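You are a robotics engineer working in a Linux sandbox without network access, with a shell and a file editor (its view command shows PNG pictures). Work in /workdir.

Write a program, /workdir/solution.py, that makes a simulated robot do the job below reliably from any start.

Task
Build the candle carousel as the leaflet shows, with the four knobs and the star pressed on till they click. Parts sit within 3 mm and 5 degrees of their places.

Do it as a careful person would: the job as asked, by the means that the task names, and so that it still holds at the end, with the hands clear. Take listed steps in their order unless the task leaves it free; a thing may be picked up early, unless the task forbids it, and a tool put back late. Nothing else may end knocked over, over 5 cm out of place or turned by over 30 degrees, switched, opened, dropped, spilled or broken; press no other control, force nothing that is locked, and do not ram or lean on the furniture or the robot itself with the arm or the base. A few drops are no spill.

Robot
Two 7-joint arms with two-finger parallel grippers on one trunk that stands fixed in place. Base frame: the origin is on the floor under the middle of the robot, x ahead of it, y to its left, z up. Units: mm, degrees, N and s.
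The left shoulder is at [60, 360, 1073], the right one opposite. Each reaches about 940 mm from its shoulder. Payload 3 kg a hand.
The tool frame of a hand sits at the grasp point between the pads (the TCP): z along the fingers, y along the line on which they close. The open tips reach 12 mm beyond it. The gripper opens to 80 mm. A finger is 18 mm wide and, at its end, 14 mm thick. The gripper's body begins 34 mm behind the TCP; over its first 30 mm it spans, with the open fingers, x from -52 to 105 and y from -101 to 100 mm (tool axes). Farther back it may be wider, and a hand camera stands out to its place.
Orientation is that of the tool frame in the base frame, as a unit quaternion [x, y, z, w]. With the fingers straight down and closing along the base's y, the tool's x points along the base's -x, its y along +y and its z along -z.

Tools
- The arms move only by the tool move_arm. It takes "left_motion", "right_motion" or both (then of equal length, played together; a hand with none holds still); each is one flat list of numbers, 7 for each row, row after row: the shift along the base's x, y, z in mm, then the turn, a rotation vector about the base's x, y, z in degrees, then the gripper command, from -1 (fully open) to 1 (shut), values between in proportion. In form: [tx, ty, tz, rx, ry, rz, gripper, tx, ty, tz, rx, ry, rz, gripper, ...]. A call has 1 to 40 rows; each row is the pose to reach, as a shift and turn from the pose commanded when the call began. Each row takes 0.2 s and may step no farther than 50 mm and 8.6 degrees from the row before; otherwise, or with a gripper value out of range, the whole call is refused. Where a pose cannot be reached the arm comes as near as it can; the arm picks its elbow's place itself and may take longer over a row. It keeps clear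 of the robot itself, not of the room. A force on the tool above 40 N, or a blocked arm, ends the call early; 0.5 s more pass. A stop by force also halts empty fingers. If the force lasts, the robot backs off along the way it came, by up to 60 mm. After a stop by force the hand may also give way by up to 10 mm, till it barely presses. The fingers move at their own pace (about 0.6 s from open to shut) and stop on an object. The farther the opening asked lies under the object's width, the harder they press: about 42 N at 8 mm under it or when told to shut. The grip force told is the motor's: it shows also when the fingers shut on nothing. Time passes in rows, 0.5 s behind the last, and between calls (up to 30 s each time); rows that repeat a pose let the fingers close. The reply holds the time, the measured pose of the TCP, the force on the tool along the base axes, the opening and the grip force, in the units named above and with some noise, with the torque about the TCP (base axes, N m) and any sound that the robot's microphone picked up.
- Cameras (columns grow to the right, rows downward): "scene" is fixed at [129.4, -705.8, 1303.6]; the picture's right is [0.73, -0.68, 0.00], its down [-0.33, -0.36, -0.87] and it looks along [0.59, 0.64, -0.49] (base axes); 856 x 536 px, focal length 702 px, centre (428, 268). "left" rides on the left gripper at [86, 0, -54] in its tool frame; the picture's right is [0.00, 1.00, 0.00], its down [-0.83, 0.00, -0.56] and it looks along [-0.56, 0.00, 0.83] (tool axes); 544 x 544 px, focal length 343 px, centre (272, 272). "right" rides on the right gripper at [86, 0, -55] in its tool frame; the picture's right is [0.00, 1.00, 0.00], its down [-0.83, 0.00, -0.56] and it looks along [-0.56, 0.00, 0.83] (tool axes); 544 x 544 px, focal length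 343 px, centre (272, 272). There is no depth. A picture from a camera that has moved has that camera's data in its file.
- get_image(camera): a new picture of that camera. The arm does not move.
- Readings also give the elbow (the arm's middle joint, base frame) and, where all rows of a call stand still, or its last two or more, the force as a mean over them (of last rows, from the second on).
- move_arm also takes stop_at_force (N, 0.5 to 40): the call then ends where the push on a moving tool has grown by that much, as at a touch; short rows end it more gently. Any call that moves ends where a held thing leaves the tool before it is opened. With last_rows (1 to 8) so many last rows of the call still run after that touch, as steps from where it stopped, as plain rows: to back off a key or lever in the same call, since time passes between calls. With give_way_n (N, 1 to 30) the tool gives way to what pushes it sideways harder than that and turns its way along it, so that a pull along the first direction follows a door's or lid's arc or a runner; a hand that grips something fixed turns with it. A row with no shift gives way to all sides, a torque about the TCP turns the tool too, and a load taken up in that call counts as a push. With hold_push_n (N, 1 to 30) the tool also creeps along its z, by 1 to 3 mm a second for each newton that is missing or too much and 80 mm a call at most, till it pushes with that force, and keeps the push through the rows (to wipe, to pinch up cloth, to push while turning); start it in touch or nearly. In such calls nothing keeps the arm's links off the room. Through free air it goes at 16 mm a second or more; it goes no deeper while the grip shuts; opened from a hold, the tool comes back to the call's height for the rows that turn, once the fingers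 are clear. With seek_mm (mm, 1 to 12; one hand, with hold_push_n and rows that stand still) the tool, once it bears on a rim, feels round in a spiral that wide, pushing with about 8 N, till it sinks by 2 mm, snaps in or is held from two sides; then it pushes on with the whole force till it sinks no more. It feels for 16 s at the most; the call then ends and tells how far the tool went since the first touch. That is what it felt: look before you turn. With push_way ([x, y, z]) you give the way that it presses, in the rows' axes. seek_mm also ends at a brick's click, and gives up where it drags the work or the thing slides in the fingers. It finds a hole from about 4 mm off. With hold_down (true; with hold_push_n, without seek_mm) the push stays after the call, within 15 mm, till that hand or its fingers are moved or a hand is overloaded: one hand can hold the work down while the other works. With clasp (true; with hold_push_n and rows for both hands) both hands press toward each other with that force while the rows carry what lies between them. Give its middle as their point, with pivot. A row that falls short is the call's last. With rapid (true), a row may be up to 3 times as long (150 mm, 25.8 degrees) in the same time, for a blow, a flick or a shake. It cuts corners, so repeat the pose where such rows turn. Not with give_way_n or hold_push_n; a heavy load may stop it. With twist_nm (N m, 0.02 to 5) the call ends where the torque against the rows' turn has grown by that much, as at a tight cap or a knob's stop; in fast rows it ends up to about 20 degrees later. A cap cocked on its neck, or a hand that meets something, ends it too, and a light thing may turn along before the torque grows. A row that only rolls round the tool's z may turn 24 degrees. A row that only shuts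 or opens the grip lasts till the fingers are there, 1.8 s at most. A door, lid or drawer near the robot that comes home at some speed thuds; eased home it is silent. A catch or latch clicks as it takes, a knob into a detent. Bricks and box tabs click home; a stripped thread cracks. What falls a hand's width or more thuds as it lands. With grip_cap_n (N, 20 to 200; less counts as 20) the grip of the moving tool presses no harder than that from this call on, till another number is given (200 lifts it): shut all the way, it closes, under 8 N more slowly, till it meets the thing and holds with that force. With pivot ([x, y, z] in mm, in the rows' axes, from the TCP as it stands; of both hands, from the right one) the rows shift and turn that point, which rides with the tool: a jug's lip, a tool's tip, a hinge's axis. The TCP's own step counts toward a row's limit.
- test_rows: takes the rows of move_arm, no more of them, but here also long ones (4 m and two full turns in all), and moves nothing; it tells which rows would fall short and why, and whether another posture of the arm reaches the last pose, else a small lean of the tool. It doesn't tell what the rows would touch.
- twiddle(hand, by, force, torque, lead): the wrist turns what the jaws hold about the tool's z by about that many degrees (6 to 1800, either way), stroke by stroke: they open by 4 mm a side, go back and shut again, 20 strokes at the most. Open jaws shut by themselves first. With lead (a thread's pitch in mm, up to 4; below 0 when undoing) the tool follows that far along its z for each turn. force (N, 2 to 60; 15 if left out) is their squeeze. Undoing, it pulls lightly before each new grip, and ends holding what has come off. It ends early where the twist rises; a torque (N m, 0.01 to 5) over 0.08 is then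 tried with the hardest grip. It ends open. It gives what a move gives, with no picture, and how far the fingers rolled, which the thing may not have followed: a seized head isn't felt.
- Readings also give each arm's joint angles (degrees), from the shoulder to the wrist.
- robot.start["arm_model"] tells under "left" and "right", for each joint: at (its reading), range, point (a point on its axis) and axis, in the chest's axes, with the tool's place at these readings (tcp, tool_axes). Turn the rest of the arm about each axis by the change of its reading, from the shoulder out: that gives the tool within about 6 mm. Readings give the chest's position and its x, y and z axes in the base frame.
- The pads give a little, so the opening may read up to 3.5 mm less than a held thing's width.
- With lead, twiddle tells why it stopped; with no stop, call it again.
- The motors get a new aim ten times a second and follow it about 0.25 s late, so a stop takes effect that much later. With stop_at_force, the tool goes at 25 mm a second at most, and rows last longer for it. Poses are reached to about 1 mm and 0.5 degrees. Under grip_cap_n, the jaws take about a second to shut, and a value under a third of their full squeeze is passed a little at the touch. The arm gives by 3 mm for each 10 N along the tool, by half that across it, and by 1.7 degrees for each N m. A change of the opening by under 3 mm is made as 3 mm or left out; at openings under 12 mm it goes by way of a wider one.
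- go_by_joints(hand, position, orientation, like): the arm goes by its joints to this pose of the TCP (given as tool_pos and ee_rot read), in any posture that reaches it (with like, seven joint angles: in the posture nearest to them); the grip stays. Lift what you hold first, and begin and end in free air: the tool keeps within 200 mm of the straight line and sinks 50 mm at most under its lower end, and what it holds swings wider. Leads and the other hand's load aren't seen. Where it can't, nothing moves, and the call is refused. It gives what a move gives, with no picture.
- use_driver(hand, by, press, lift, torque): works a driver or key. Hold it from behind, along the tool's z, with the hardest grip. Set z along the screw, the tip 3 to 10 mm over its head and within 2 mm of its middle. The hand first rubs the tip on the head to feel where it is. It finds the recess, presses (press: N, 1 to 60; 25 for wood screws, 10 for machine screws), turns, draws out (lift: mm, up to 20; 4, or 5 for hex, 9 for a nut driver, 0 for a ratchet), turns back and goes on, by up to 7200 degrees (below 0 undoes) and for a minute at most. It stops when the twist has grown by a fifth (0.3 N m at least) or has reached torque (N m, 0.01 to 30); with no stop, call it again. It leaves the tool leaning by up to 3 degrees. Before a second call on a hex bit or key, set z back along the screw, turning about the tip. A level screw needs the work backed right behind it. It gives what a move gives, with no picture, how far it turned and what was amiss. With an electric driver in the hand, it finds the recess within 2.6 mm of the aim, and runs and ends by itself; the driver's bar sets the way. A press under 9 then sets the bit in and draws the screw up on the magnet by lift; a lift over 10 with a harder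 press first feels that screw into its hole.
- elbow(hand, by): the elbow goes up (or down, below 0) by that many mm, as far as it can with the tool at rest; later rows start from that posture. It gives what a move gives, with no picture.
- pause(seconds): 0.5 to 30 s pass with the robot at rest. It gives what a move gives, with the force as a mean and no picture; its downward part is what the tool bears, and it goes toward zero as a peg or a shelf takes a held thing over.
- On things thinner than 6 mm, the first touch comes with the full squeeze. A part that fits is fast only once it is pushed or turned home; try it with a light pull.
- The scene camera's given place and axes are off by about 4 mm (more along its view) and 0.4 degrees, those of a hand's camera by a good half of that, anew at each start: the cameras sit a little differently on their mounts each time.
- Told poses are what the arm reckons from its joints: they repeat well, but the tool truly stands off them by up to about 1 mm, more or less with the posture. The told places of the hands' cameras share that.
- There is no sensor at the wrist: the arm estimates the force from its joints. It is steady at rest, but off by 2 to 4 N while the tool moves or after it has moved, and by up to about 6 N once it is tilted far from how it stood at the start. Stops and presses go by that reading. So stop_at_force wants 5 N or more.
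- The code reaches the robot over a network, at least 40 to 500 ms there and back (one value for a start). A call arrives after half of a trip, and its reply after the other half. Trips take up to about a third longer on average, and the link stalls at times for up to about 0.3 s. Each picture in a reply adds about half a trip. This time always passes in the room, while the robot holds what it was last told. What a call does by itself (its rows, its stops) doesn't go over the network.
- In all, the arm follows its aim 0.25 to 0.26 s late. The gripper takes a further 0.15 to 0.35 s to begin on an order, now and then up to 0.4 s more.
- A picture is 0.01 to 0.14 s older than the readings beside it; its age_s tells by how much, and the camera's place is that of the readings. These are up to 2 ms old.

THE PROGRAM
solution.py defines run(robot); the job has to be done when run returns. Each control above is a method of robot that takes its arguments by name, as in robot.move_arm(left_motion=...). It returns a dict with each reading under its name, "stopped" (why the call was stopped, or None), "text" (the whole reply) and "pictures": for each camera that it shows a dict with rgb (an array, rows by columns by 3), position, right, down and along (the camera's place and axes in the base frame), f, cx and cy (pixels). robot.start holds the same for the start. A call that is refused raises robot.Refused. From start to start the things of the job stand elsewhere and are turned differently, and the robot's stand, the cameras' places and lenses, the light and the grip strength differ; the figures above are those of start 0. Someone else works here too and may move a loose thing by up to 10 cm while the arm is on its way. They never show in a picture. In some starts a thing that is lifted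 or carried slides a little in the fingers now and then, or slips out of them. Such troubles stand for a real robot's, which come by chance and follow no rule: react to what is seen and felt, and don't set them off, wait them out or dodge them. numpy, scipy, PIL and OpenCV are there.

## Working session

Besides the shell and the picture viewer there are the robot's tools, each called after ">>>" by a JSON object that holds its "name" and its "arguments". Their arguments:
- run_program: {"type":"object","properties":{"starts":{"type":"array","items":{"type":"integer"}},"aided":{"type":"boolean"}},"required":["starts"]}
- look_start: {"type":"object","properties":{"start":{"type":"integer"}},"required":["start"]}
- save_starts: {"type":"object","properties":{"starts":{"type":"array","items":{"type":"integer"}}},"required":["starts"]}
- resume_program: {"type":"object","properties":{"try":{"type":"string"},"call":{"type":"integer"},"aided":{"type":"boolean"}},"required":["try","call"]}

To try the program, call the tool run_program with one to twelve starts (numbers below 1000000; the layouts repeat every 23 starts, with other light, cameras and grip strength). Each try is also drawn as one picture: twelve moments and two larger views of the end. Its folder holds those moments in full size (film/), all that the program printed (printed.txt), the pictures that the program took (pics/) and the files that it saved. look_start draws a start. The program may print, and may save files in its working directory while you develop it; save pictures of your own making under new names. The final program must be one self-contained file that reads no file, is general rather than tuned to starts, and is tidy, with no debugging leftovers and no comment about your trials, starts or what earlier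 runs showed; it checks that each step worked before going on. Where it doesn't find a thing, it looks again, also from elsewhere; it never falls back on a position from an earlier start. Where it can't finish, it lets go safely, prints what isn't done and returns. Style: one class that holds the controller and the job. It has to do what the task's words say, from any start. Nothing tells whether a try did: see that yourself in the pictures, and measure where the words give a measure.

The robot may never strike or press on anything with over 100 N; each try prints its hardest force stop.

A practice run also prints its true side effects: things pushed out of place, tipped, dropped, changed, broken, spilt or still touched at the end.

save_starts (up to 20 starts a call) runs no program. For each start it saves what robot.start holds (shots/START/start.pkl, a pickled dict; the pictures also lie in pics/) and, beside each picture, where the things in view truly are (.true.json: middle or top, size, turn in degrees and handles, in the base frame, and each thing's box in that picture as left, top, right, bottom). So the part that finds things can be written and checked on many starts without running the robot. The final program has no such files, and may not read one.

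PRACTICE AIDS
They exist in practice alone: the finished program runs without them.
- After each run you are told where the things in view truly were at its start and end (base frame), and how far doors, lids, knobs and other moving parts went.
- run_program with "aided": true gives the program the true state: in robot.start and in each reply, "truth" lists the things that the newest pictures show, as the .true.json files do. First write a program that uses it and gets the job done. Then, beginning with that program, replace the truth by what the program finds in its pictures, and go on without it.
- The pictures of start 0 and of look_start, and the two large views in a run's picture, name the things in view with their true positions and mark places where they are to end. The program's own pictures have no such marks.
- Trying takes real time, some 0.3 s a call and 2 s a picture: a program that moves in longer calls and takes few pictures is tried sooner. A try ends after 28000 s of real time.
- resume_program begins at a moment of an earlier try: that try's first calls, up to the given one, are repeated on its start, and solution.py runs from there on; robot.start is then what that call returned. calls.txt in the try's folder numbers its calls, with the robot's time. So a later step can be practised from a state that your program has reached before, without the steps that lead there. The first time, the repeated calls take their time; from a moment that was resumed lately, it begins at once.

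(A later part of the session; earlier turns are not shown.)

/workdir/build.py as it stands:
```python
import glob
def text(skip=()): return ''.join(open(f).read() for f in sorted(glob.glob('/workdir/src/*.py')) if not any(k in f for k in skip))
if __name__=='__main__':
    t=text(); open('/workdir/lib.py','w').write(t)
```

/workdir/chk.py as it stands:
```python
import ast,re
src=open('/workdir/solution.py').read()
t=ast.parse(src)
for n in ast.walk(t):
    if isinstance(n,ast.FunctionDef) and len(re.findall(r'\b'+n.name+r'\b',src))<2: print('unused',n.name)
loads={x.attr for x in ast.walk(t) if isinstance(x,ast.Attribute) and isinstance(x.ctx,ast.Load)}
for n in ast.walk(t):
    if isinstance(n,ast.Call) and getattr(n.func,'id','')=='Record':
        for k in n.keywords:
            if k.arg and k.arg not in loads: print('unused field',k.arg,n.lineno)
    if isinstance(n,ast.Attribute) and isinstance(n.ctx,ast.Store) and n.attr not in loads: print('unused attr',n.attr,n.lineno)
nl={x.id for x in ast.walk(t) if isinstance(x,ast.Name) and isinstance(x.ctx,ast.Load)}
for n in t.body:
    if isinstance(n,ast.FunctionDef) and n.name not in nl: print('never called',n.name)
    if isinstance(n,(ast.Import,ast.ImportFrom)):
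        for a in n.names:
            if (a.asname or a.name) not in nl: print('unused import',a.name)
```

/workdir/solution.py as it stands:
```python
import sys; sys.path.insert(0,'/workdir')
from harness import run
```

```bash
cd /workdir; sed -n 1,75p runs/061_start157/log.txt | cut -c1-200 | sed -n 18,75p; echo '["055_start134",450]' > resume.json
```

```text
  #481 1206s r n13 d(128.5 195.3 -124.2) -> [758.1, 19.3, 778.9] F[0.8, -1.9, -0.3] w34.7 j[21, 66, 14, 60, -25, 50, -121]  
    view 2 (758.0 18.9 779.2 | t170.0 az-14 yaw-17.2)
  #483 1209s r n12 d(0.3 -1.3 -24.3){'stop_at_force': 6} -> [758.9, 17.5, 754.8] F[1.9, -2.4, 1.7] w34.7 j[22, 70, 13, 58, -26, 48, -121]  
  #484 1210s r n3 d(0.0 0.0 0.0) -> [759.0, 17.5, 754.9] F[2.0, -2.2, 1.8] w18.0 j[22, 70, 13, 58, -26, 48, -121]  
     fit pick 0.44/358 (769.4 14.7 749.5 | t89.7 az163 yaw-107.0) d[ 0.3 -0.9 -0.1]
  #485 1212s r n6 d(0.0 0.0 22.0) -> [758.7, 17.5, 776.5] F[0.9, -1.7, 0.3] w18.0 j[21, 67, 14, 60, -25, 49, -121]  
 > seat_part right move[10.2 arm1 seat3 open35 pick(758.6 18.7 758.6 | t170.0 az-14 yaw-17.3) put(595.1 71.8 887.9 | t100.0 az94 yaw-85.8)]  [50]
  > insert right move[10.2 arm1 seat3 open35 pick(758.6 18.7 758.6 | t170.0 az-14 yaw-17.3) put(595.1 71.8 887.9 | t100.0 az94 yaw-85.8)]  [50]
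  #486 1217s r n22 d(-148.3 52.5 150.4) -> [610.7, 69.8, 928.1] F[2.8, -0.7, 2.8] w18.0 j[-29, 67, 70, 110, 34, 20, -122]  
  #487 1219s r n5 d(-15.9 5.7 -1.2) -> [594.4, 75.4, 926.2] F[1.0, 0.5, 3.0] w18.0 j[-32, 74, 73, 111, 38, 21, -124]  
  #488 1221s r n1 d(0.0 0.0 0.0){'hand': 'right', 'by': 300} -> [594.4, 75.9, 926.3] F[0.2, 1.7, 2.2] w18.0 j[17, 36, 10, 107, 97, 64, -143]  {'right hand out of reach, approached as far as the arm ca
  #489 1222s r n1 d(0.4 -0.4 0.6){'stop_at_force': 7.0} -> [595.1, 75.3, 927.2] F[0.6, 2.3, 2.0] w18.0 j[17, 36, 10, 107, 97, 64, -143]  
    view 3 (595.2 74.3 926.6 | t100.3 az94 yaw-85.7)
   > measure_held right .  [65]
     fit measure_held 0.70/349 (594.7 81.4 917.2 | t3.4 az-87 yaw-175.6) d[-0.3  4.2  2.4]
   < measure_held True
   > measure_seat knob 3 .  [65]
    > follow_base .  [65]
     fit follow_base 0.00/0 (640.6 134.4 740.0 | t0.0 az0 yaw-85.7) d[0. 0. 0.]
    < follow_base True
     fit measure_seat 0.35/1047 (640.6 133.2 867.6 | t0.6 az-91 yaw139.0) d[ 0.1 -1.2 -1.2]
   < measure_seat (594.3 81.2 875.6 | t0.6 az-91 yaw-85.8)
  #491 1225s r n5 d(-0.4 -0.5 -23.7){'stop_at_force': 7.0} -> [594.7, 74.5, 902.7] F[0.1, 0.2, 4.6] w18.0 j[18, 38, 10, 106, 96, 62, -143]  
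  #492 1229s r n18 d(0.0 0.3 -21.2){'stop_at_force': 7.0} -> [595.0, 75.7, 889.2] F[0.8, -1.5, 6.5] w18.0 j[18, 39, 10, 105, 96, 62, -144] stopped in row 16 (right hand): the force on the tool changed
   > push right  [79]
  > let_go right  [79]
  #493 1230s r n3 d(0.0 0.0 0.0) -> [594.3, 75.3, 889.2] F[0.7, -1.3, 5.0] w35.0 j[18, 39, 10, 105, 96, 62, -144]  
  < let_go (594.6 82.2 879.3 | t0.7 az-98 yaw-175.5)
  #494 1232s r n5 d(0.0 0.0 45.0) -> [594.8, 74.6, 933.8] F[1.0, -1.0, 1.4] w35.0 j[17, 34, 10, 107, 95, 62, -141]  
    view 4 (594.7 73.7 933.4 | t103.2 az94 yaw-84.8)
  > follow_base .  [82]
     fit follow_base 0.00/0 (640.6 134.4 740.0 | t0.0 az0 yaw-85.7) d[0. 0. 0.]
  < follow_base True
  > check_seat knob(594.4 80.8 876.9 | t0.0 az42 yaw-175.5) .  [82]
   > stands_at knob(594.4 80.8 876.9 | t0.0 az42 yaw-175.5) .  [82]
     fit stands_at 0.57/281 (594.2 79.9 877.1 | t0.5 az88 yaw-175.5) d[-0.2 -0.9  0.3]
   < stands_at 0.27883766136733357
   > press_on_top knob(594.4 80.8 876.9 | t0.0 az42 yaw-175.5) 0.27883766136733357  [82]
  #496 1237s r n21 d(-119.6 -433.4 101.0) -> [474.7, -359.3, 1034.8] F[1.2, -0.7, 0.6] w35.0 j[-2, -20, -2, 145, 14, 57, -29]  
  #497 1239s r n7 d(-24.7 -90.7 15.2) -> [450.4, -449.5, 1050.1] F[2.1, 0.4, 0.0] w35.0 j[-12, -24, -1, 147, 0, 58, -12]  
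  #498 1244s l n19 d(144.2 -369.0 -124.6) -> [594.4, 80.8, 925.0] F[-1.6, 0.5, -0.4] w0.0 j[18, 20, 10, 115, -5, 45, -44]  
  #499 1248s l n17 d(0.0 0.0 -21.0){'stop_at_force': 7.0} -> [595.1, 80.9, 911.6] F[-2.7, -0.6, -0.3] w0.0 j[18, 21, 10, 115, -5, 44, -44] stopped in row 14 (left hand): the force on the tool changed 
    > push left 20 30  [93]
  #500 1249s l n4 d(0.0 0.0 25.0) -> [594.2, 81.2, 936.3] F[-1.7, -0.2, -3.6] w0.0 j[17, 19, 11, 115, -5, 47, -44]  
   < press_on_top True
  < check_seat True
STATE call 500
> advance fan  [95]
 > inspect fan(850.5 508.4 750.0 | t0.6 az29 yaw7.2)  [95]
  > look_at [850.6 508.5 761. ]  [95]
  #501 1254s l n20 d(230.3 395.8 -98.6) -> [824.6, 476.3, 838.2] F[-0.9, -3.0, -3.5] w80.0 j[1, 53, -12, 77, 8, 41, 13]  
  #502 1256s l n4 d(14.3 25.4 -13.6) -> [838.7, 502.3, 824.4] F[-0.2, 0.0, -3.1] w80.0 j[-1, 58, -13, 71, 10, 42, 16]  
    view 5 (838.7 502.3 823.8 | t167.9 az29 yaw-150.4)
  #504 1259s l n15 d(0.2 12.9 0.2) -> [839.2, 514.9, 824.6] F[-2.6, 0.1, -3.2] w80.0 j[-16, 59, 6, 66, 4, 47, -46]  
    view 6 (839.2 515.2 824.1 | t168.1 az-30 yaw150.2)
   = fan(850.9 508.4 747.7 | t1.0 az42 yaw7.1)
 > plan_for fan(850.9 508.4 747.7 | t1.0 az42 yaw7.1) None  [101]
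 < plan_for move[0.4 arm0 seat0 open39 pick(851.3 508.8 778.7 | t162.9 az24 yaw-154.8) put(640.6 134.4 924.8 | t162.0 az-23 yaw157.3)]
```

>>> {"name": "resume_program", "arguments": {"try": "055_start134", "call": 450}}

```text
start 134: the program ran to its end; ended at 1437 s after 80 calls; force stops 0; side effects: none; picture: runs/062_start134/film.png
truly, at the start (base frame, mm): carousel base middle [755.0, 135.0, 758.0], turned -86.0 degrees; steel spindle middle [826.0, 300.0, 833.0], turned -91.0 degrees; white turntable middle [670.0, 481.0, 769.0], turned -32.0 degrees; fir tree middle [835.0, 350.0, 775.0], turned -122.0 degrees; fir tree middle [787.0, 348.0, 775.0], turned 151.0 degrees; fir tree middle [596.0, 243.0, 767.0], turned -54.0 degrees; turned pillar middle [835.0, -60.0, 814.0], turned -90.0 degrees; turned pillar middle [835.0, -115.0, 814.0], turned -90.0 degrees; turned pillar middle [775.0, -60.0, 814.0], turned -90.0 degrees; turned pillar middle [775.0, -115.0, 814.0], turned -90.0 degrees; red cross brace middle [864.0, -276.0, 756.0], turned -73.0 degrees; little red candle middle [680.0, -70.0, 778.0], turned -90.0 degrees; little red candle middle [680.0, -136.0, 778.0], turned -90.0 degrees; little red candle middle [680.0, -202.0, 778.0], turned -90.0 degrees; little red candle middle [680.0, -268.0, 778.0], turned -90.0 degrees; fan wheel middle [851.0, 509.0, 759.0], turned 79.0 degrees
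truly, at the end (base frame, mm): carousel base middle [632.0, 123.0, 758.0], turned -89.0 degrees; white turntable middle [633.0, 123.0, 795.0], turned -37.0 degrees; fir tree middle [620.0, 153.0, 815.0], turned -144.0 degrees; fir tree middle [613.0, 97.0, 815.0], turned -140.0 degrees; fir tree middle [665.0, 119.0, 815.0], turned -161.0 degrees; turned pillar middle [583.0, 73.0, 824.0], turned -73.0 degrees; turned pillar middle [582.0, 172.0, 824.0], turned -86.0 degrees; turned pillar middle [681.0, 173.0, 824.0], turned -131.0 degrees; turned pillar middle [683.0, 74.0, 824.0], turned -14.0 degrees; red cross brace middle [632.0, 123.0, 877.0], turned -44.0 degrees; little red candle middle [713.0, 124.0, 791.0], turned -74.0 degrees; little red candle middle [631.0, 204.0, 791.0], turned -115.0 degrees; little red candle middle [551.0, 122.0, 791.0], turned -65.0 degrees; little red candle middle [634.0, 42.0, 791.0], turned -44.0 degrees; fan wheel middle [632.0, 123.0, 905.0], turned 0.0 degrees; pillar knob middle [681.0, 173.0, 888.0], turned 166.0 degrees
The carousel is built.
```

```bash
cd /workdir; python build.py; cp lib.py solution.py; cp lib.py final_063.py; python chk.py; awk 'length>120' solution.py | wc -l; wc solution.py; grep -n "open(\|import " solution.py
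```

```text
unused run
unused __init__
never called run
0
  1964  12641 103692 solution.py
7:from copy import copy
8:from functools import lru_cache
9:from itertools import product
10:from types import SimpleNamespace as Record
12:import cv2
13:import numpy as np
14:from scipy import ndimage
15:from scipy.spatial.transform import Rotation
```

>>> {"name": "run_program", "arguments": {"starts": [161,162,163,164,165,166,167]}}

```text
start 161: the program ran to its end; ended at 1110 s after 478 calls; force stops 0; side effects: none; picture: runs/063_start161/film.png
truly, at the start (base frame, mm): carousel base middle [785.0, -40.0, 758.0], turned -90.0 degrees; steel spindle middle [875.0, 135.0, 833.0], turned -90.0 degrees; white turntable middle [641.0, 376.0, 762.0], turned 41.0 degrees; fir tree middle [657.0, 263.0, 775.0], turned -5.0 degrees; fir tree middle [690.0, 153.0, 775.0], turned -177.0 degrees; fir tree middle [821.0, 91.0, 767.0], turned 12.0 degrees; turned pillar middle [892.0, -193.0, 814.0], turned -90.0 degrees; turned pillar middle [892.0, -248.0, 814.0], turned -90.0 degrees; turned pillar middle [832.0, -194.0, 814.0], turned -90.0 degrees; turned pillar middle [832.0, -249.0, 814.0], turned -90.0 degrees; red cross brace middle [866.0, -381.0, 764.0], turned 2.0 degrees; little red candle middle [737.0, -204.0, 778.0], turned -90.0 degrees; little red candle middle [737.0, -270.0, 778.0], turned -90.0 degrees; little red candle middle [738.0, -336.0, 778.0], turned -90.0 degrees; little red candle middle [738.0, -402.0, 778.0], turned -90.0 degrees; fan wheel middle [878.0, 310.0, 759.0], turned -127.0 degrees
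truly, at the end (base frame, mm): carousel base middle [686.0, -41.0, 758.0], turned -89.0 degrees; steel spindle middle [686.0, -40.0, 843.0], turned -110.0 degrees; white turntable middle [685.0, -41.0, 795.0], turned 102.0 degrees; fir tree middle [663.0, -16.0, 815.0], turned -5.0 degrees; fir tree middle [675.0, -72.0, 815.0], turned -164.0 degrees; fir tree middle [717.0, -34.0, 815.0], turned -50.0 degrees; turned pillar middle [637.0, -91.0, 824.0], turned -74.0 degrees; turned pillar middle [636.0, 8.0, 824.0], turned -89.0 degrees; turned pillar middle [736.0, -90.0, 824.0], turned -29.0 degrees; turned pillar middle [735.0, 9.0, 824.0], turned -45.0 degrees; red cross brace middle [686.0, -41.0, 877.0], turned 46.0 degrees; little red candle middle [767.0, -39.0, 791.0], turned -133.0 degrees; little red candle middle [605.0, -42.0, 791.0], turned -59.0 degrees; little red candle middle [687.0, -122.0, 791.0], turned -29.0 degrees; little red candle middle [685.0, 40.0, 791.0], turned -44.0 degrees; fan wheel middle [686.0, -41.0, 905.0], turned 162.0 degrees
Hitch: the turntable cannot be got at
The carousel is built.

start 162: the program ran to its end; ended at 1604 s after 569 calls; force stops 0; side effects: none; picture: runs/063_start162/film.png
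truly, at the start (base frame, mm): carousel base middle [711.0, -75.0, 758.0], turned -90.0 degrees; steel spindle middle [833.0, 90.0, 833.0], turned -88.0 degrees; white turntable middle [601.0, 253.0, 767.0], turned 100.0 degrees; fir tree middle [667.0, 166.0, 775.0], turned 41.0 degrees; fir tree middle [535.0, 65.0, 752.0], turned 90.0 degrees; fir tree middle [792.0, 106.0, 775.0], turned 36.0 degrees; turned pillar middle [835.0, -260.0, 814.0], turned -90.0 degrees; turned pillar middle [835.0, -315.0, 814.0], turned -90.0 degrees; turned pillar middle [775.0, -260.0, 814.0], turned -90.0 degrees; turned pillar middle [775.0, -315.0, 814.0], turned -90.0 degrees; red cross brace middle [827.0, -458.0, 762.0], turned 132.0 degrees; little red candle middle [680.0, -270.0, 778.0], turned -90.0 degrees; little red candle middle [680.0, -336.0, 778.0], turned -90.0 degrees; little red candle middle [680.0, -402.0, 778.0], turned -90.0 degrees; little red candle middle [680.0, -468.0, 778.0], turned -90.0 degrees; fan wheel middle [839.0, 297.0, 759.0], turned 50.0 degrees
truly, at the end (base frame, mm): carousel base middle [641.0, -69.0, 758.0], turned -92.0 degrees; steel spindle middle [641.0, -69.0, 843.0], turned -134.0 degrees; white turntable middle [642.0, -69.0, 795.0], turned 75.0 degrees; fir tree middle [674.0, -78.0, 815.0], turned 136.0 degrees; fir tree middle [633.0, -38.0, 815.0], turned -117.0 degrees; fir tree middle [618.0, -93.0, 815.0], turned 131.0 degrees; turned pillar middle [593.0, -18.0, 824.0], turned -127.0 degrees; turned pillar middle [590.0, -117.0, 824.0], turned -75.0 degrees; turned pillar middle [689.0, -120.0, 824.0], turned -88.0 degrees; turned pillar middle [692.0, -21.0, 824.0], turned -5.0 degrees; red cross brace middle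 [641.0, -69.0, 877.0], turned 133.0 degrees; little red candle middle [639.0, -150.0, 791.0], turned -47.0 degrees; little red candle middle [644.0, 12.0, 791.0], turned -47.0 degrees; little red candle middle [722.0, -72.0, 791.0], turned -62.0 degrees; little red candle middle [561.0, -67.0, 791.0], turned -62.0 degrees; fan wheel middle [641.0, -69.0, 905.0], turned -20.0 degrees
Hitch: the base is not where it was
Hitch: the star slipped out of the hand
The carousel is built.

start 163: the program ran to its end; ended at 1141 s after 460 calls; force stops 0; side effects: none; picture: runs/063_start163/film.png
truly, at the start (base frame, mm): carousel base middle [713.0, 48.0, 758.0], turned -95.0 degrees; steel spindle middle [825.0, 235.0, 833.0], turned -90.0 degrees; white turntable middle [583.0, 438.0, 763.0], turned -49.0 degrees; fir tree middle [679.0, 218.0, 775.0], turned 125.0 degrees; fir tree middle [617.0, 201.0, 775.0], turned 109.0 degrees; fir tree middle [660.0, 331.0, 775.0], turned 149.0 degrees; turned pillar middle [855.0, -110.0, 814.0], turned -90.0 degrees; turned pillar middle [855.0, -165.0, 814.0], turned -90.0 degrees; turned pillar middle [795.0, -110.0, 814.0], turned -90.0 degrees; turned pillar middle [795.0, -165.0, 814.0], turned -90.0 degrees; red cross brace middle [905.0, -305.0, 754.0], turned -138.0 degrees; little red candle middle [700.0, -120.0, 778.0], turned -90.0 degrees; little red candle middle [700.0, -186.0, 778.0], turned -90.0 degrees; little red candle middle [700.0, -252.0, 778.0], turned -90.0 degrees; little red candle middle [700.0, -318.0, 778.0], turned -90.0 degrees; fan wheel middle [818.0, 429.0, 759.0], turned -125.0 degrees
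truly, at the end (base frame, mm): carousel base middle [640.0, 49.0, 758.0], turned -95.0 degrees; white turntable middle [640.0, 49.0, 795.0], turned -21.0 degrees; fir tree middle [619.0, 74.0, 815.0], turned 102.0 degrees; fir tree middle [628.0, 17.0, 815.0], turned 135.0 degrees; fir tree middle [672.0, 54.0, 815.0], turned -9.0 degrees; turned pillar middle [586.0, 4.0, 824.0], turned -80.0 degrees; turned pillar middle [595.0, 102.0, 824.0], turned -110.0 degrees; turned pillar middle [684.0, -5.0, 824.0], turned -34.0 degrees; turned pillar middle [693.0, 94.0, 824.0], turned -19.0 degrees; red cross brace middle [640.0, 48.0, 877.0], turned -140.0 degrees; little red candle middle [559.0, 56.0, 791.0], turned -64.0 degrees; little red candle middle [720.0, 41.0, 791.0], turned -3.0 degrees; little red candle middle [647.0, 129.0, 791.0], turned -51.0 degrees; little red candle middle [632.0, -32.0, 791.0], turned -35.0 degrees; fan wheel middle [640.0, 49.0, 905.0], turned 151.0 degrees; pillar knob middle [595.0, 102.0, 888.0], turned -112.0 degrees
The carousel is built.

start 164: the program ran to its end; ended at 1287 s after 475 calls; force stops 0; side effects: none; picture: runs/063_start164/film.png
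truly, at the start (base frame, mm): carousel base middle [754.0, 26.0, 758.0], turned -85.0 degrees; steel spindle middle [825.0, 223.0, 833.0], turned -83.0 degrees; white turntable middle [590.0, 437.0, 764.0], turned 114.0 degrees; fir tree middle [655.0, 174.0, 775.0], turned 59.0 degrees; fir tree middle [604.0, 234.0, 775.0], turned -133.0 degrees; fir tree middle [669.0, 226.0, 775.0], turned 79.0 degrees; turned pillar middle [835.0, -160.0, 814.0], turned -90.0 degrees; turned pillar middle [835.0, -215.0, 814.0], turned -90.0 degrees; turned pillar middle [775.0, -160.0, 814.0], turned -90.0 degrees; turned pillar middle [775.0, -215.0, 814.0], turned -90.0 degrees; red cross brace middle [863.0, -360.0, 756.0], turned 32.0 degrees; little red candle middle [680.0, -170.0, 778.0], turned -90.0 degrees; little red candle middle [680.0, -236.0, 778.0], turned -90.0 degrees; little red candle middle [680.0, -302.0, 778.0], turned -90.0 degrees; little red candle middle [680.0, -368.0, 778.0], turned -90.0 degrees; fan wheel middle [758.0, 369.0, 767.0], turned -83.0 degrees
truly, at the end (base frame, mm): carousel base middle [640.0, 27.0, 758.0], turned -86.0 degrees; white turntable middle [640.0, 26.0, 795.0], turned -22.0 degrees; fir tree middle [620.0, 52.0, 815.0], turned 21.0 degrees; fir tree middle [628.0, -4.0, 815.0], turned -108.0 degrees; fir tree middle [673.0, 31.0, 815.0], turned -19.0 degrees; turned pillar middle [594.0, -27.0, 824.0], turned -80.0 degrees; turned pillar middle [587.0, 72.0, 824.0], turned -116.0 degrees; turned pillar middle [693.0, -19.0, 824.0], turned -103.0 degrees; turned pillar middle [685.0, 80.0, 824.0], turned -9.0 degrees; red cross brace middle [640.0, 26.0, 877.0], turned 49.0 degrees; little red candle middle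 [559.0, 20.0, 791.0], turned -67.0 degrees; little red candle middle [646.0, -54.0, 791.0], turned -40.0 degrees; little red candle middle [721.0, 33.0, 791.0], turned -55.0 degrees; little red candle middle [634.0, 107.0, 791.0], turned -40.0 degrees; fan wheel middle [640.0, 27.0, 905.0], turned -106.0 degrees; pillar knob middle [685.0, 80.0, 888.0], turned 174.0 degrees
The carousel is built.

start 165: the program ran to its end; ended at 1228 s after 508 calls; force stops 0; side effects: none; picture: runs/063_start165/film.png
truly, at the start (base frame, mm): carousel base middle [788.0, 60.0, 758.0], turned -99.0 degrees; steel spindle middle [882.0, 249.0, 833.0], turned -87.0 degrees; white turntable middle [631.0, 464.0, 763.0], turned 47.0 degrees; fir tree middle [749.0, 231.0, 775.0], turned 23.0 degrees; fir tree middle [652.0, 286.0, 775.0], turned 170.0 degrees; fir tree middle [766.0, 280.0, 775.0], turned 170.0 degrees; turned pillar middle [885.0, -110.0, 814.0], turned -90.0 degrees; turned pillar middle [885.0, -165.0, 814.0], turned -90.0 degrees; turned pillar middle [825.0, -110.0, 814.0], turned -90.0 degrees; turned pillar middle [825.0, -165.0, 814.0], turned -90.0 degrees; red cross brace middle [910.0, -319.0, 756.0], turned 26.0 degrees; little red candle middle [730.0, -120.0, 778.0], turned -90.0 degrees; little red candle middle [730.0, -186.0, 778.0], turned -90.0 degrees; little red candle middle [730.0, -252.0, 778.0], turned -90.0 degrees; little red candle middle [730.0, -318.0, 778.0], turned -90.0 degrees; fan wheel middle [826.0, 399.0, 767.0], turned -87.0 degrees
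truly, at the end (base frame, mm): carousel base middle [685.0, 60.0, 758.0], turned -99.0 degrees; steel spindle middle [685.0, 61.0, 843.0], turned -96.0 degrees; white turntable middle [685.0, 61.0, 795.0], turned 82.0 degrees; fir tree middle [673.0, 91.0, 815.0], turned -78.0 degrees; fir tree middle [665.0, 35.0, 815.0], turned -110.0 degrees; fir tree middle [718.0, 56.0, 815.0], turned 25.0 degrees; turned pillar middle [628.0, 20.0, 824.0], turned -69.0 degrees; turned pillar middle [644.0, 118.0, 824.0], turned -98.0 degrees; turned pillar middle [742.0, 102.0, 824.0], turned -129.0 degrees; turned pillar middle [726.0, 4.0, 824.0], turned -39.0 degrees; red cross brace middle [685.0, 61.0, 877.0], turned 36.0 degrees; little red candle middle [698.0, 140.0, 791.0], turned -130.0 degrees; little red candle middle [605.0, 73.0, 791.0], turned -68.0 degrees; little red candle middle [765.0, 48.0, 791.0], turned 66.0 degrees; little red candle middle [673.0, -19.0, 791.0], turned -54.0 degrees; fan wheel middle [685.0, 61.0, 905.0], turned -155.0 degrees
The carousel is built.

start 166: the program ran to its end; ended at 1479 s after 552 calls; force stops 0; side effects: none; picture: runs/063_start166/film.png
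truly, at the start (base frame, mm): carousel base middle [712.0, 63.0, 758.0], turned -89.0 degrees; steel spindle middle [822.0, 233.0, 833.0], turned -93.0 degrees; white turntable middle [652.0, 488.0, 763.0], turned 19.0 degrees; fir tree middle [766.0, 258.0, 775.0], turned 72.0 degrees; fir tree middle [650.0, 365.0, 775.0], turned 54.0 degrees; fir tree middle [587.0, 304.0, 775.0], turned -107.0 degrees; turned pillar middle [846.0, -101.0, 814.0], turned -87.0 degrees; turned pillar middle [849.0, -156.0, 814.0], turned -87.0 degrees; turned pillar middle [787.0, -104.0, 814.0], turned -87.0 degrees; turned pillar middle [789.0, -159.0, 814.0], turned -87.0 degrees; red cross brace middle [867.0, -298.0, 759.0], turned 43.0 degrees; little red candle middle [692.0, -118.0, 778.0], turned -87.0 degrees; little red candle middle [695.0, -184.0, 778.0], turned -87.0 degrees; little red candle middle [699.0, -250.0, 778.0], turned -87.0 degrees; little red candle middle [702.0, -316.0, 778.0], turned -87.0 degrees; fan wheel middle [854.0, 402.0, 759.0], turned 90.0 degrees
truly, at the end (base frame, mm): carousel base middle [640.0, 62.0, 758.0], turned -88.0 degrees; steel spindle middle [640.0, 62.0, 843.0], turned -167.0 degrees; white turntable middle [641.0, 62.0, 795.0], turned 19.0 degrees; fir tree middle [662.0, 87.0, 815.0], turned -58.0 degrees; fir tree middle [608.0, 69.0, 815.0], turned 39.0 degrees; fir tree middle [651.0, 31.0, 815.0], turned -59.0 degrees; turned pillar middle [592.0, 11.0, 824.0], turned -70.0 degrees; turned pillar middle [589.0, 110.0, 824.0], turned -107.0 degrees; turned pillar middle [691.0, 14.0, 824.0], turned -25.0 degrees; turned pillar middle [689.0, 113.0, 824.0], turned -25.0 degrees; red cross brace middle [640.0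, 62.0, 877.0], turned 46.0 degrees; little red candle middle [721.0, 65.0, 791.0], turned -84.0 degrees; little red candle middle [643.0, -19.0, 791.0], turned -55.0 degrees; little red candle middle [559.0, 60.0, 791.0], turned -55.0 degrees; little red candle middle [638.0, 143.0, 791.0], turned -40.0 degrees; fan wheel middle [640.0, 62.0, 905.0], turned 21.0 degrees
Hitch: the star slipped out of the hand
The carousel is built.

start 167: the program ran to its end; ended at 1429 s after 585 calls; force stops 0; side effects: none; picture: runs/063_start167/film.png
truly, at the start (base frame, mm): carousel base middle [789.0, 13.0, 758.0], turned -90.0 degrees; steel spindle middle [829.0, 176.0, 833.0], turned -90.0 degrees; white turntable middle [642.0, 367.0, 769.0], turned -90.0 degrees; fir tree middle [743.0, 163.0, 775.0], turned -145.0 degrees; fir tree middle [791.0, 226.0, 775.0], turned 66.0 degrees; fir tree middle [663.0, 166.0, 775.0], turned -180.0 degrees; turned pillar middle [850.0, -167.0, 814.0], turned -92.0 degrees; turned pillar middle [847.0, -222.0, 814.0], turned -92.0 degrees; turned pillar middle [790.0, -165.0, 814.0], turned -92.0 degrees; turned pillar middle [787.0, -220.0, 814.0], turned -92.0 degrees; red cross brace middle [797.0, -337.0, 764.0], turned -47.0 degrees; little red candle middle [694.0, -171.0, 778.0], turned -92.0 degrees; little red candle middle [691.0, -236.0, 778.0], turned -92.0 degrees; little red candle middle [689.0, -302.0, 778.0], turned -92.0 degrees; little red candle middle [686.0, -368.0, 778.0], turned -92.0 degrees; fan wheel middle [831.0, 387.0, 759.0], turned -103.0 degrees
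truly, at the end (base frame, mm): carousel base middle [641.0, 12.0, 758.0], turned -89.0 degrees; steel spindle middle [641.0, 12.0, 843.0], turned -85.0 degrees; white turntable middle [640.0, 12.0, 795.0], turned -167.0 degrees; fir tree middle [616.0, -10.0, 815.0], turned -60.0 degrees; fir tree middle [671.0, 2.0, 815.0], turned -48.0 degrees; fir tree middle [632.0, 44.0, 815.0], turned 148.0 degrees; turned pillar middle [591.0, -39.0, 824.0], turned -75.0 degrees; turned pillar middle [590.0, 60.0, 824.0], turned -91.0 degrees; turned pillar middle [690.0, -38.0, 824.0], turned -16.0 degrees; turned pillar middle [690.0, 61.0, 824.0], turned -9.0 degrees; red cross brace middle [640.0, 11.0, 877.0], turned -45.0 degrees; little red candle middle [642.0, -69.0, 791.0], turned -61.0 degrees; little red candle middle [560.0, 11.0, 791.0], turned -75.0 degrees; little red candle middle [640.0, 93.0, 791.0], turned -48.0 degrees; little red candle middle [722.0, 12.0, 791.0], turned -63.0 degrees; fan wheel middle [640.0, 12.0, 905.0], turned 174.0 degrees
Hitch: the spindle slipped out of the hand
Hitch: the star is not where it was
The carousel is built.
```

```bash
cd /workdir; cat fin.py; python fin.py 063; for s in 161 162 163 164 165 166 167; do echo $s $(grep -c -i "snap" runs/063_start$s/calls.txt); done; head -5 runs/063_start161/calls.txt
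```

```text
import sys,glob,cv2,numpy as np
run=sys.argv[1]; tiles=[]
for d in sorted(glob.glob(f'runs/{run}_start*'),key=lambda d:int(d.split('start')[1])):
    p=sorted(glob.glob(d+'/pics/*.png'),key=lambda f:int(f.split('/')[-1].split('_')[0]))[-1]
    a=cv2.imread(p)[100:544,50:494]; a=cv2.resize(a,(400,400),interpolation=cv2.INTER_AREA)
    cv2.putText(a,d.split('start')[1],(5,22),0,0.7,(0,255,255),2); tiles.append(a)
while len(tiles)%4: tiles.append(np.zeros_like(tiles[0]))
cv2.imwrite('v/fin.png',np.vstack([np.hstack(tiles[i:i+4]) for i in range(0,len(tiles),4)]))
tiles=[]
for d in sorted(glob.glob(f'runs/{run}_start*'),key=lambda d:int(d.split('start')[1])):
    a=cv2.imread(sorted(glob.glob(d+'/film/11*.png'))[-1]); a=cv2.resize(a,(560,350),interpolation=cv2.INTER_AREA)
    cv2.putText(a,d.split('start')[1],(5,22),0,0.7,(0,255,255),2); tiles.append(a)
while len(tiles)%3: tiles.append(np.zeros_like(tiles[0]))
cv2.imwrite('v/fin2.png',np.vstack([np.hstack(tiles[i:i+3]) for i in range(0,len(tiles),3)]))
161 0
162 0
163 0
164 0
165 0
166 0
167 0
1 3.2 s move_arm
2 6.8 s move_arm
3 6.9 s get_image
4 9.8 s move_arm
5 9.9 s get_image
```

View /workdir/v/fin.png

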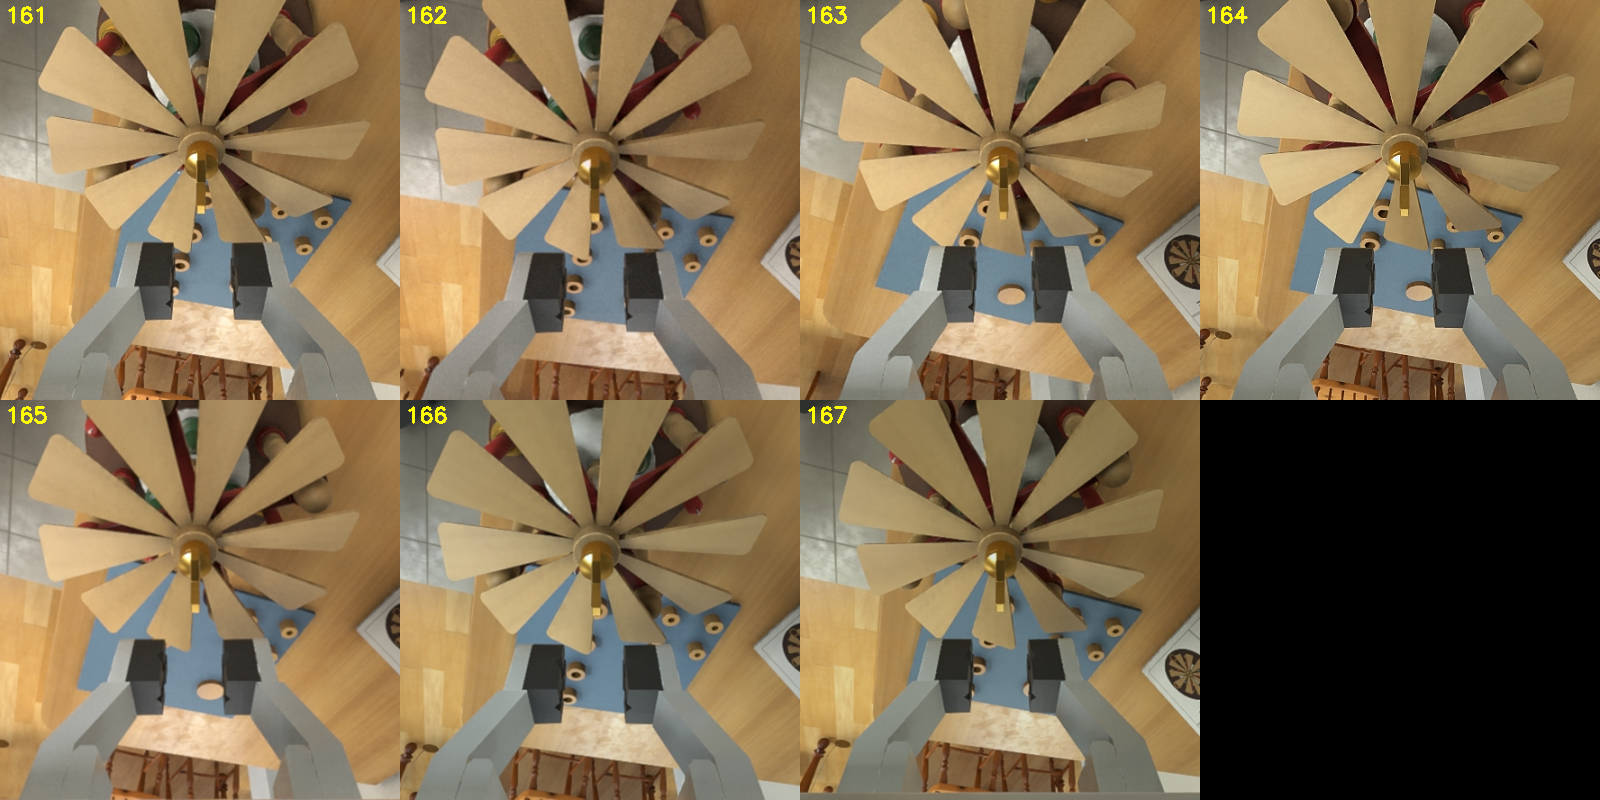

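```bash
cd /workdir; cat pv.py; for s in 162 166; do echo == $s; python pv.py 063_start$s 0 | tail -75 | awk '{printf "%s | ", $0} END {print ""}' | cut -c1-5000; done
```

```text
"""montage of a real run's pictures: pv.py RUN size idx..."""
import sys,glob,cv2,json,numpy as np
run=sys.argv[1]; S=int(sys.argv[2]); tiles=[]
fs=sorted(glob.glob(f'runs/{run}/pics/*.png'),key=lambda f:int(f.split('/')[-1].split('_')[0]))
fs=[f for f in fs if not f.split('/')[-1].startswith('000')]
times=[l.split() for l in open(f'runs/{run}/calls.txt') if 'get_image' in l]
def sel():
    for a in sys.argv[3:]:
        if '-' in a: x,y=a.split('-'); yield from range(int(x),int(y)+1)
        else: yield int(a)
if S==0:
    for i in sel():
        j=json.load(open(fs[i][:-3]+'json')); print(i,fs[i].split('/')[-1],'call',times[i][0],times[i][1],j['position'],np.round(j['along'],2))
    print(len(fs),len(times)); sys.exit()
for i in sel():
    a=cv2.resize(cv2.imread(fs[i]),(S,S),interpolation=cv2.INTER_AREA)
    cv2.putText(a,f'{i} c{times[i][0]} {times[i][1]}s',(3,16),0,0.55,(0,255,255),2); tiles.append(a)
n=max(1600//S,1); n=min(n,len(tiles))
while len(tiles)%n: tiles.append(np.zeros_like(tiles[0]))
cv2.imwrite('v/m.png',np.vstack([np.hstack(tiles[i:i+n]) for i in range(0,len(tiles),n)]))
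== 162
173 173 | 
== 166
162 162 | 
```

```bash
cd /workdir; python pv.py 063_start166 0 128-161 | awk '{print $1,$2,$4,$5,$6,$7,$8}' | paste -sd'|' ; python pv.py 063_start162 0 135-172 | awk '{print $1,$2,$4,$5,$6,$7,$8}' | paste -sd'|'
```

```text
128 489_left.png 439 1164.1 [507.8, 32.0, 1007.2]|129 494_left.png 444 1180.6 [747.2, 373.8, 859.2]|130 496_left.png 446 1184.9 [774.8, 479.0, 860.0]|131 499_left.png 448 1190.2 [759.6, 403.2, 838.8]|132 505_left.png 454 1203.9 [607.9, 148.3, 1024.7]|133 511_left.png 460 1221.9 [609.2, 150.0, 1007.4]|134 513_left.png 462 1227.3 [711.1, 297.0, 872.9]|135 516_left.png 465 1234.3 [674.2, 200.8, 895.7]|136 519_left.png 468 1245.3 [770.0, 288.3, 814.4]|137 525_left.png 473 1255.9 [655.1, 374.5, 822.3]|138 531_left.png 479 1270.3 [567.7, 254.8, 873.5]|139 533_left.png 481 1274.8 [608.2, 350.3, 873.0]|140 535_left.png 483 1286.5 [544.4, 285.7, 781.8]|141 543_left.png 491 1305.1 [483.5, 489.1, 1044.4]|142 545_left.png 493 1308.6 [636.3, 512.0, 1044.3]|143 547_left.png 495 1312.3 [633.2, 289.9, 1043.6]|144 549_left.png 497 1315.8 [483.7, 290.5, 1044.0]|145 552_left.png 500 1321.3 [484.2, 74.4, 1044.6]|146 555_left.png 502 1324.8 [633.7, 89.4, 1043.8]|147 558_right.png 505 1333.8 [483.5, -428.9, 1044.5]|148 560_right.png 507 1337.3 [636.5, -450.7, 1043.5]|149 562_right.png 509 1340.9 [634.1, -229.2, 1044.3]|150 564_right.png 511 1344.4 [483.3, -230.0, 1044.3]|151 566_right.png 513 1348.1 [484.6, -13.3, 1044.1]|152 568_right.png 515 1351.7 [633.5, -29.0, 1043.6]|153 571_left.png 518 1370.3 [559.8, 313.5, 853.8]|154 573_left.png 520 1374.6 [653.3, 345.6, 873.0]|155 576_left.png 523 1391.7 [590.7, 179.1, 922.0]|156 583_left.png 529 1413.7 [638.5, 330.7, 898.5]|157 589_left.png 535 1429.8 [572.0, 321.4, 896.6]|158 591_left.png 537 1434.4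 [611.9, 418.0, 896.0]|159 593_left.png 539 1444.8 [580.5, 386.6, 853.9]|160 599_left.png 545 1458.2 [615.1, 144.4, 1040.1]|161 605_left.png 551 1472.6 [614.8, 144.3, 1046.3]|162 162     
135 490_right.png 438 1209.3 [635.5, -197.1, 895.0]|136 493_right.png 441 1218.8 [716.0, -289.5, 840.7]|137 500_right.png 447 1234.8 [503.9, -63.8, 945.0]|138 506_right.png 453 1250.8 [504.2, -64.9, 948.6]|139 508_right.png 455 1256.5 [654.2, -294.3, 878.5]|140 510_right.png 457 1261.7 [641.8, -192.1, 878.9]|141 513_right.png 460 1270.4 [693.5, -316.8, 845.0]|142 519_right.png 466 1284.3 [512.6, -156.1, 983.5]|143 527_right.png 473 1303.9 [514.7, -155.7, 988.1]|144 533_left.png 479 1327.6 [729.7, 298.3, 859.6]|145 535_left.png 481 1332.4 [784.2, 392.2, 860.2]|146 537_left.png 483 1337.9 [745.7, 305.2, 836.9]|147 543_left.png 489 1353.1 [615.2, 22.9, 1022.6]|148 550_left.png 495 1372.8 [615.9, 20.3, 1005.4]|149 552_left.png 497 1379.0 [600.5, 207.0, 873.4]|150 554_left.png 499 1383.8 [518.0, 152.9, 854.0]|151 557_left.png 502 1398.1 [516.3, 119.9, 892.9]|152 564_left.png 509 1420.2 [483.6, 490.5, 1043.8]|153 566_left.png 511 1423.9 [635.7, 512.7, 1044.2]|154 568_left.png 513 1428.0 [633.7, 290.1, 1044.7]|155 570_left.png 515 1432.0 [483.2, 291.1, 1044.1]|156 572_left.png 517 1436.2 [485.6, 75.7, 1044.6]|157 574_left.png 519 1439.8 [632.8, 90.6, 1043.6]|158 578_right.png 522 1449.5 [484.5, -429.0, 1044.2]|159 580_right.png 524 1453.2 [637.3, -450.3, 1043.7]|160 582_right.png 526 1457.3 [634.3, -229.3, 1044.5]|161 584_right.png 528 1461.0 [484.3, -229.2, 1044.1]|162 586_right.png 530 1465.2 [486.2, -13.4, 1043.5]|163 588_right.png 532 1468.9 [634.1, -29.3, 1043.9]|164 591_left.png 535 1490.6 [529.1, 174.5, 852.5]|165 593_left.png 537 1495.3 [623.5, 205.8, 873.1]|166 596_left.png 540 1516.0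 [516.2, 116.7, 901.5]|167 603_left.png 546 1537.2 [671.7, 202.4, 899.7]|168 608_left.png 551 1550.5 [580.7, 192.1, 893.5]|169 610_left.png 553 1555.4 [643.1, 275.5, 892.7]|170 612_left.png 555 1564.8 [607.9, 254.2, 853.8]|171 619_left.png 562 1580.4 [621.4, 15.7, 1041.8]|172 625_left.png 568 1597.1 [621.9, 13.5, 1047.0]|173 173     
```

```bash
cd /workdir; python pv.py 063_start166 320 134-140 153-156; cp v/m.png v/a.png; python pv.py 063_start162 320 149-151 164-168; python - <<'EOF'
import cv2,numpy as np
a=cv2.imread('/workdir/v/a.png'); b=cv2.imread('/workdir/v/m.png'); cv2.imwrite('/workdir/v/m.png',np.vstack([a,b]))
EOF
sed -n 481,491p runs/063_start166/calls.txt; sed -n 500,509p runs/063_start162/calls.txt
```

```text
481 1274.8 s get_image
482 1286.2 s move_arm
483 1286.5 s get_image
484 1290.0 s move_arm
485 1292.0 s move_arm
486 1294.1 s move_arm
487 1297.6 s move_arm
488 1299.4 s move_arm
489 1301.0 s move_arm
490 1304.8 s move_arm
491 1305.1 s get_image
500 1395.9 s move_arm
501 1397.7 s elbow
502 1398.1 s get_image
503 1406.5 s move_arm
504 1408.5 s move_arm
505 1410.7 s move_arm
506 1412.7 s move_arm
507 1414.5 s move_arm
508 1419.7 s move_arm
509 1420.2 s get_image
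```

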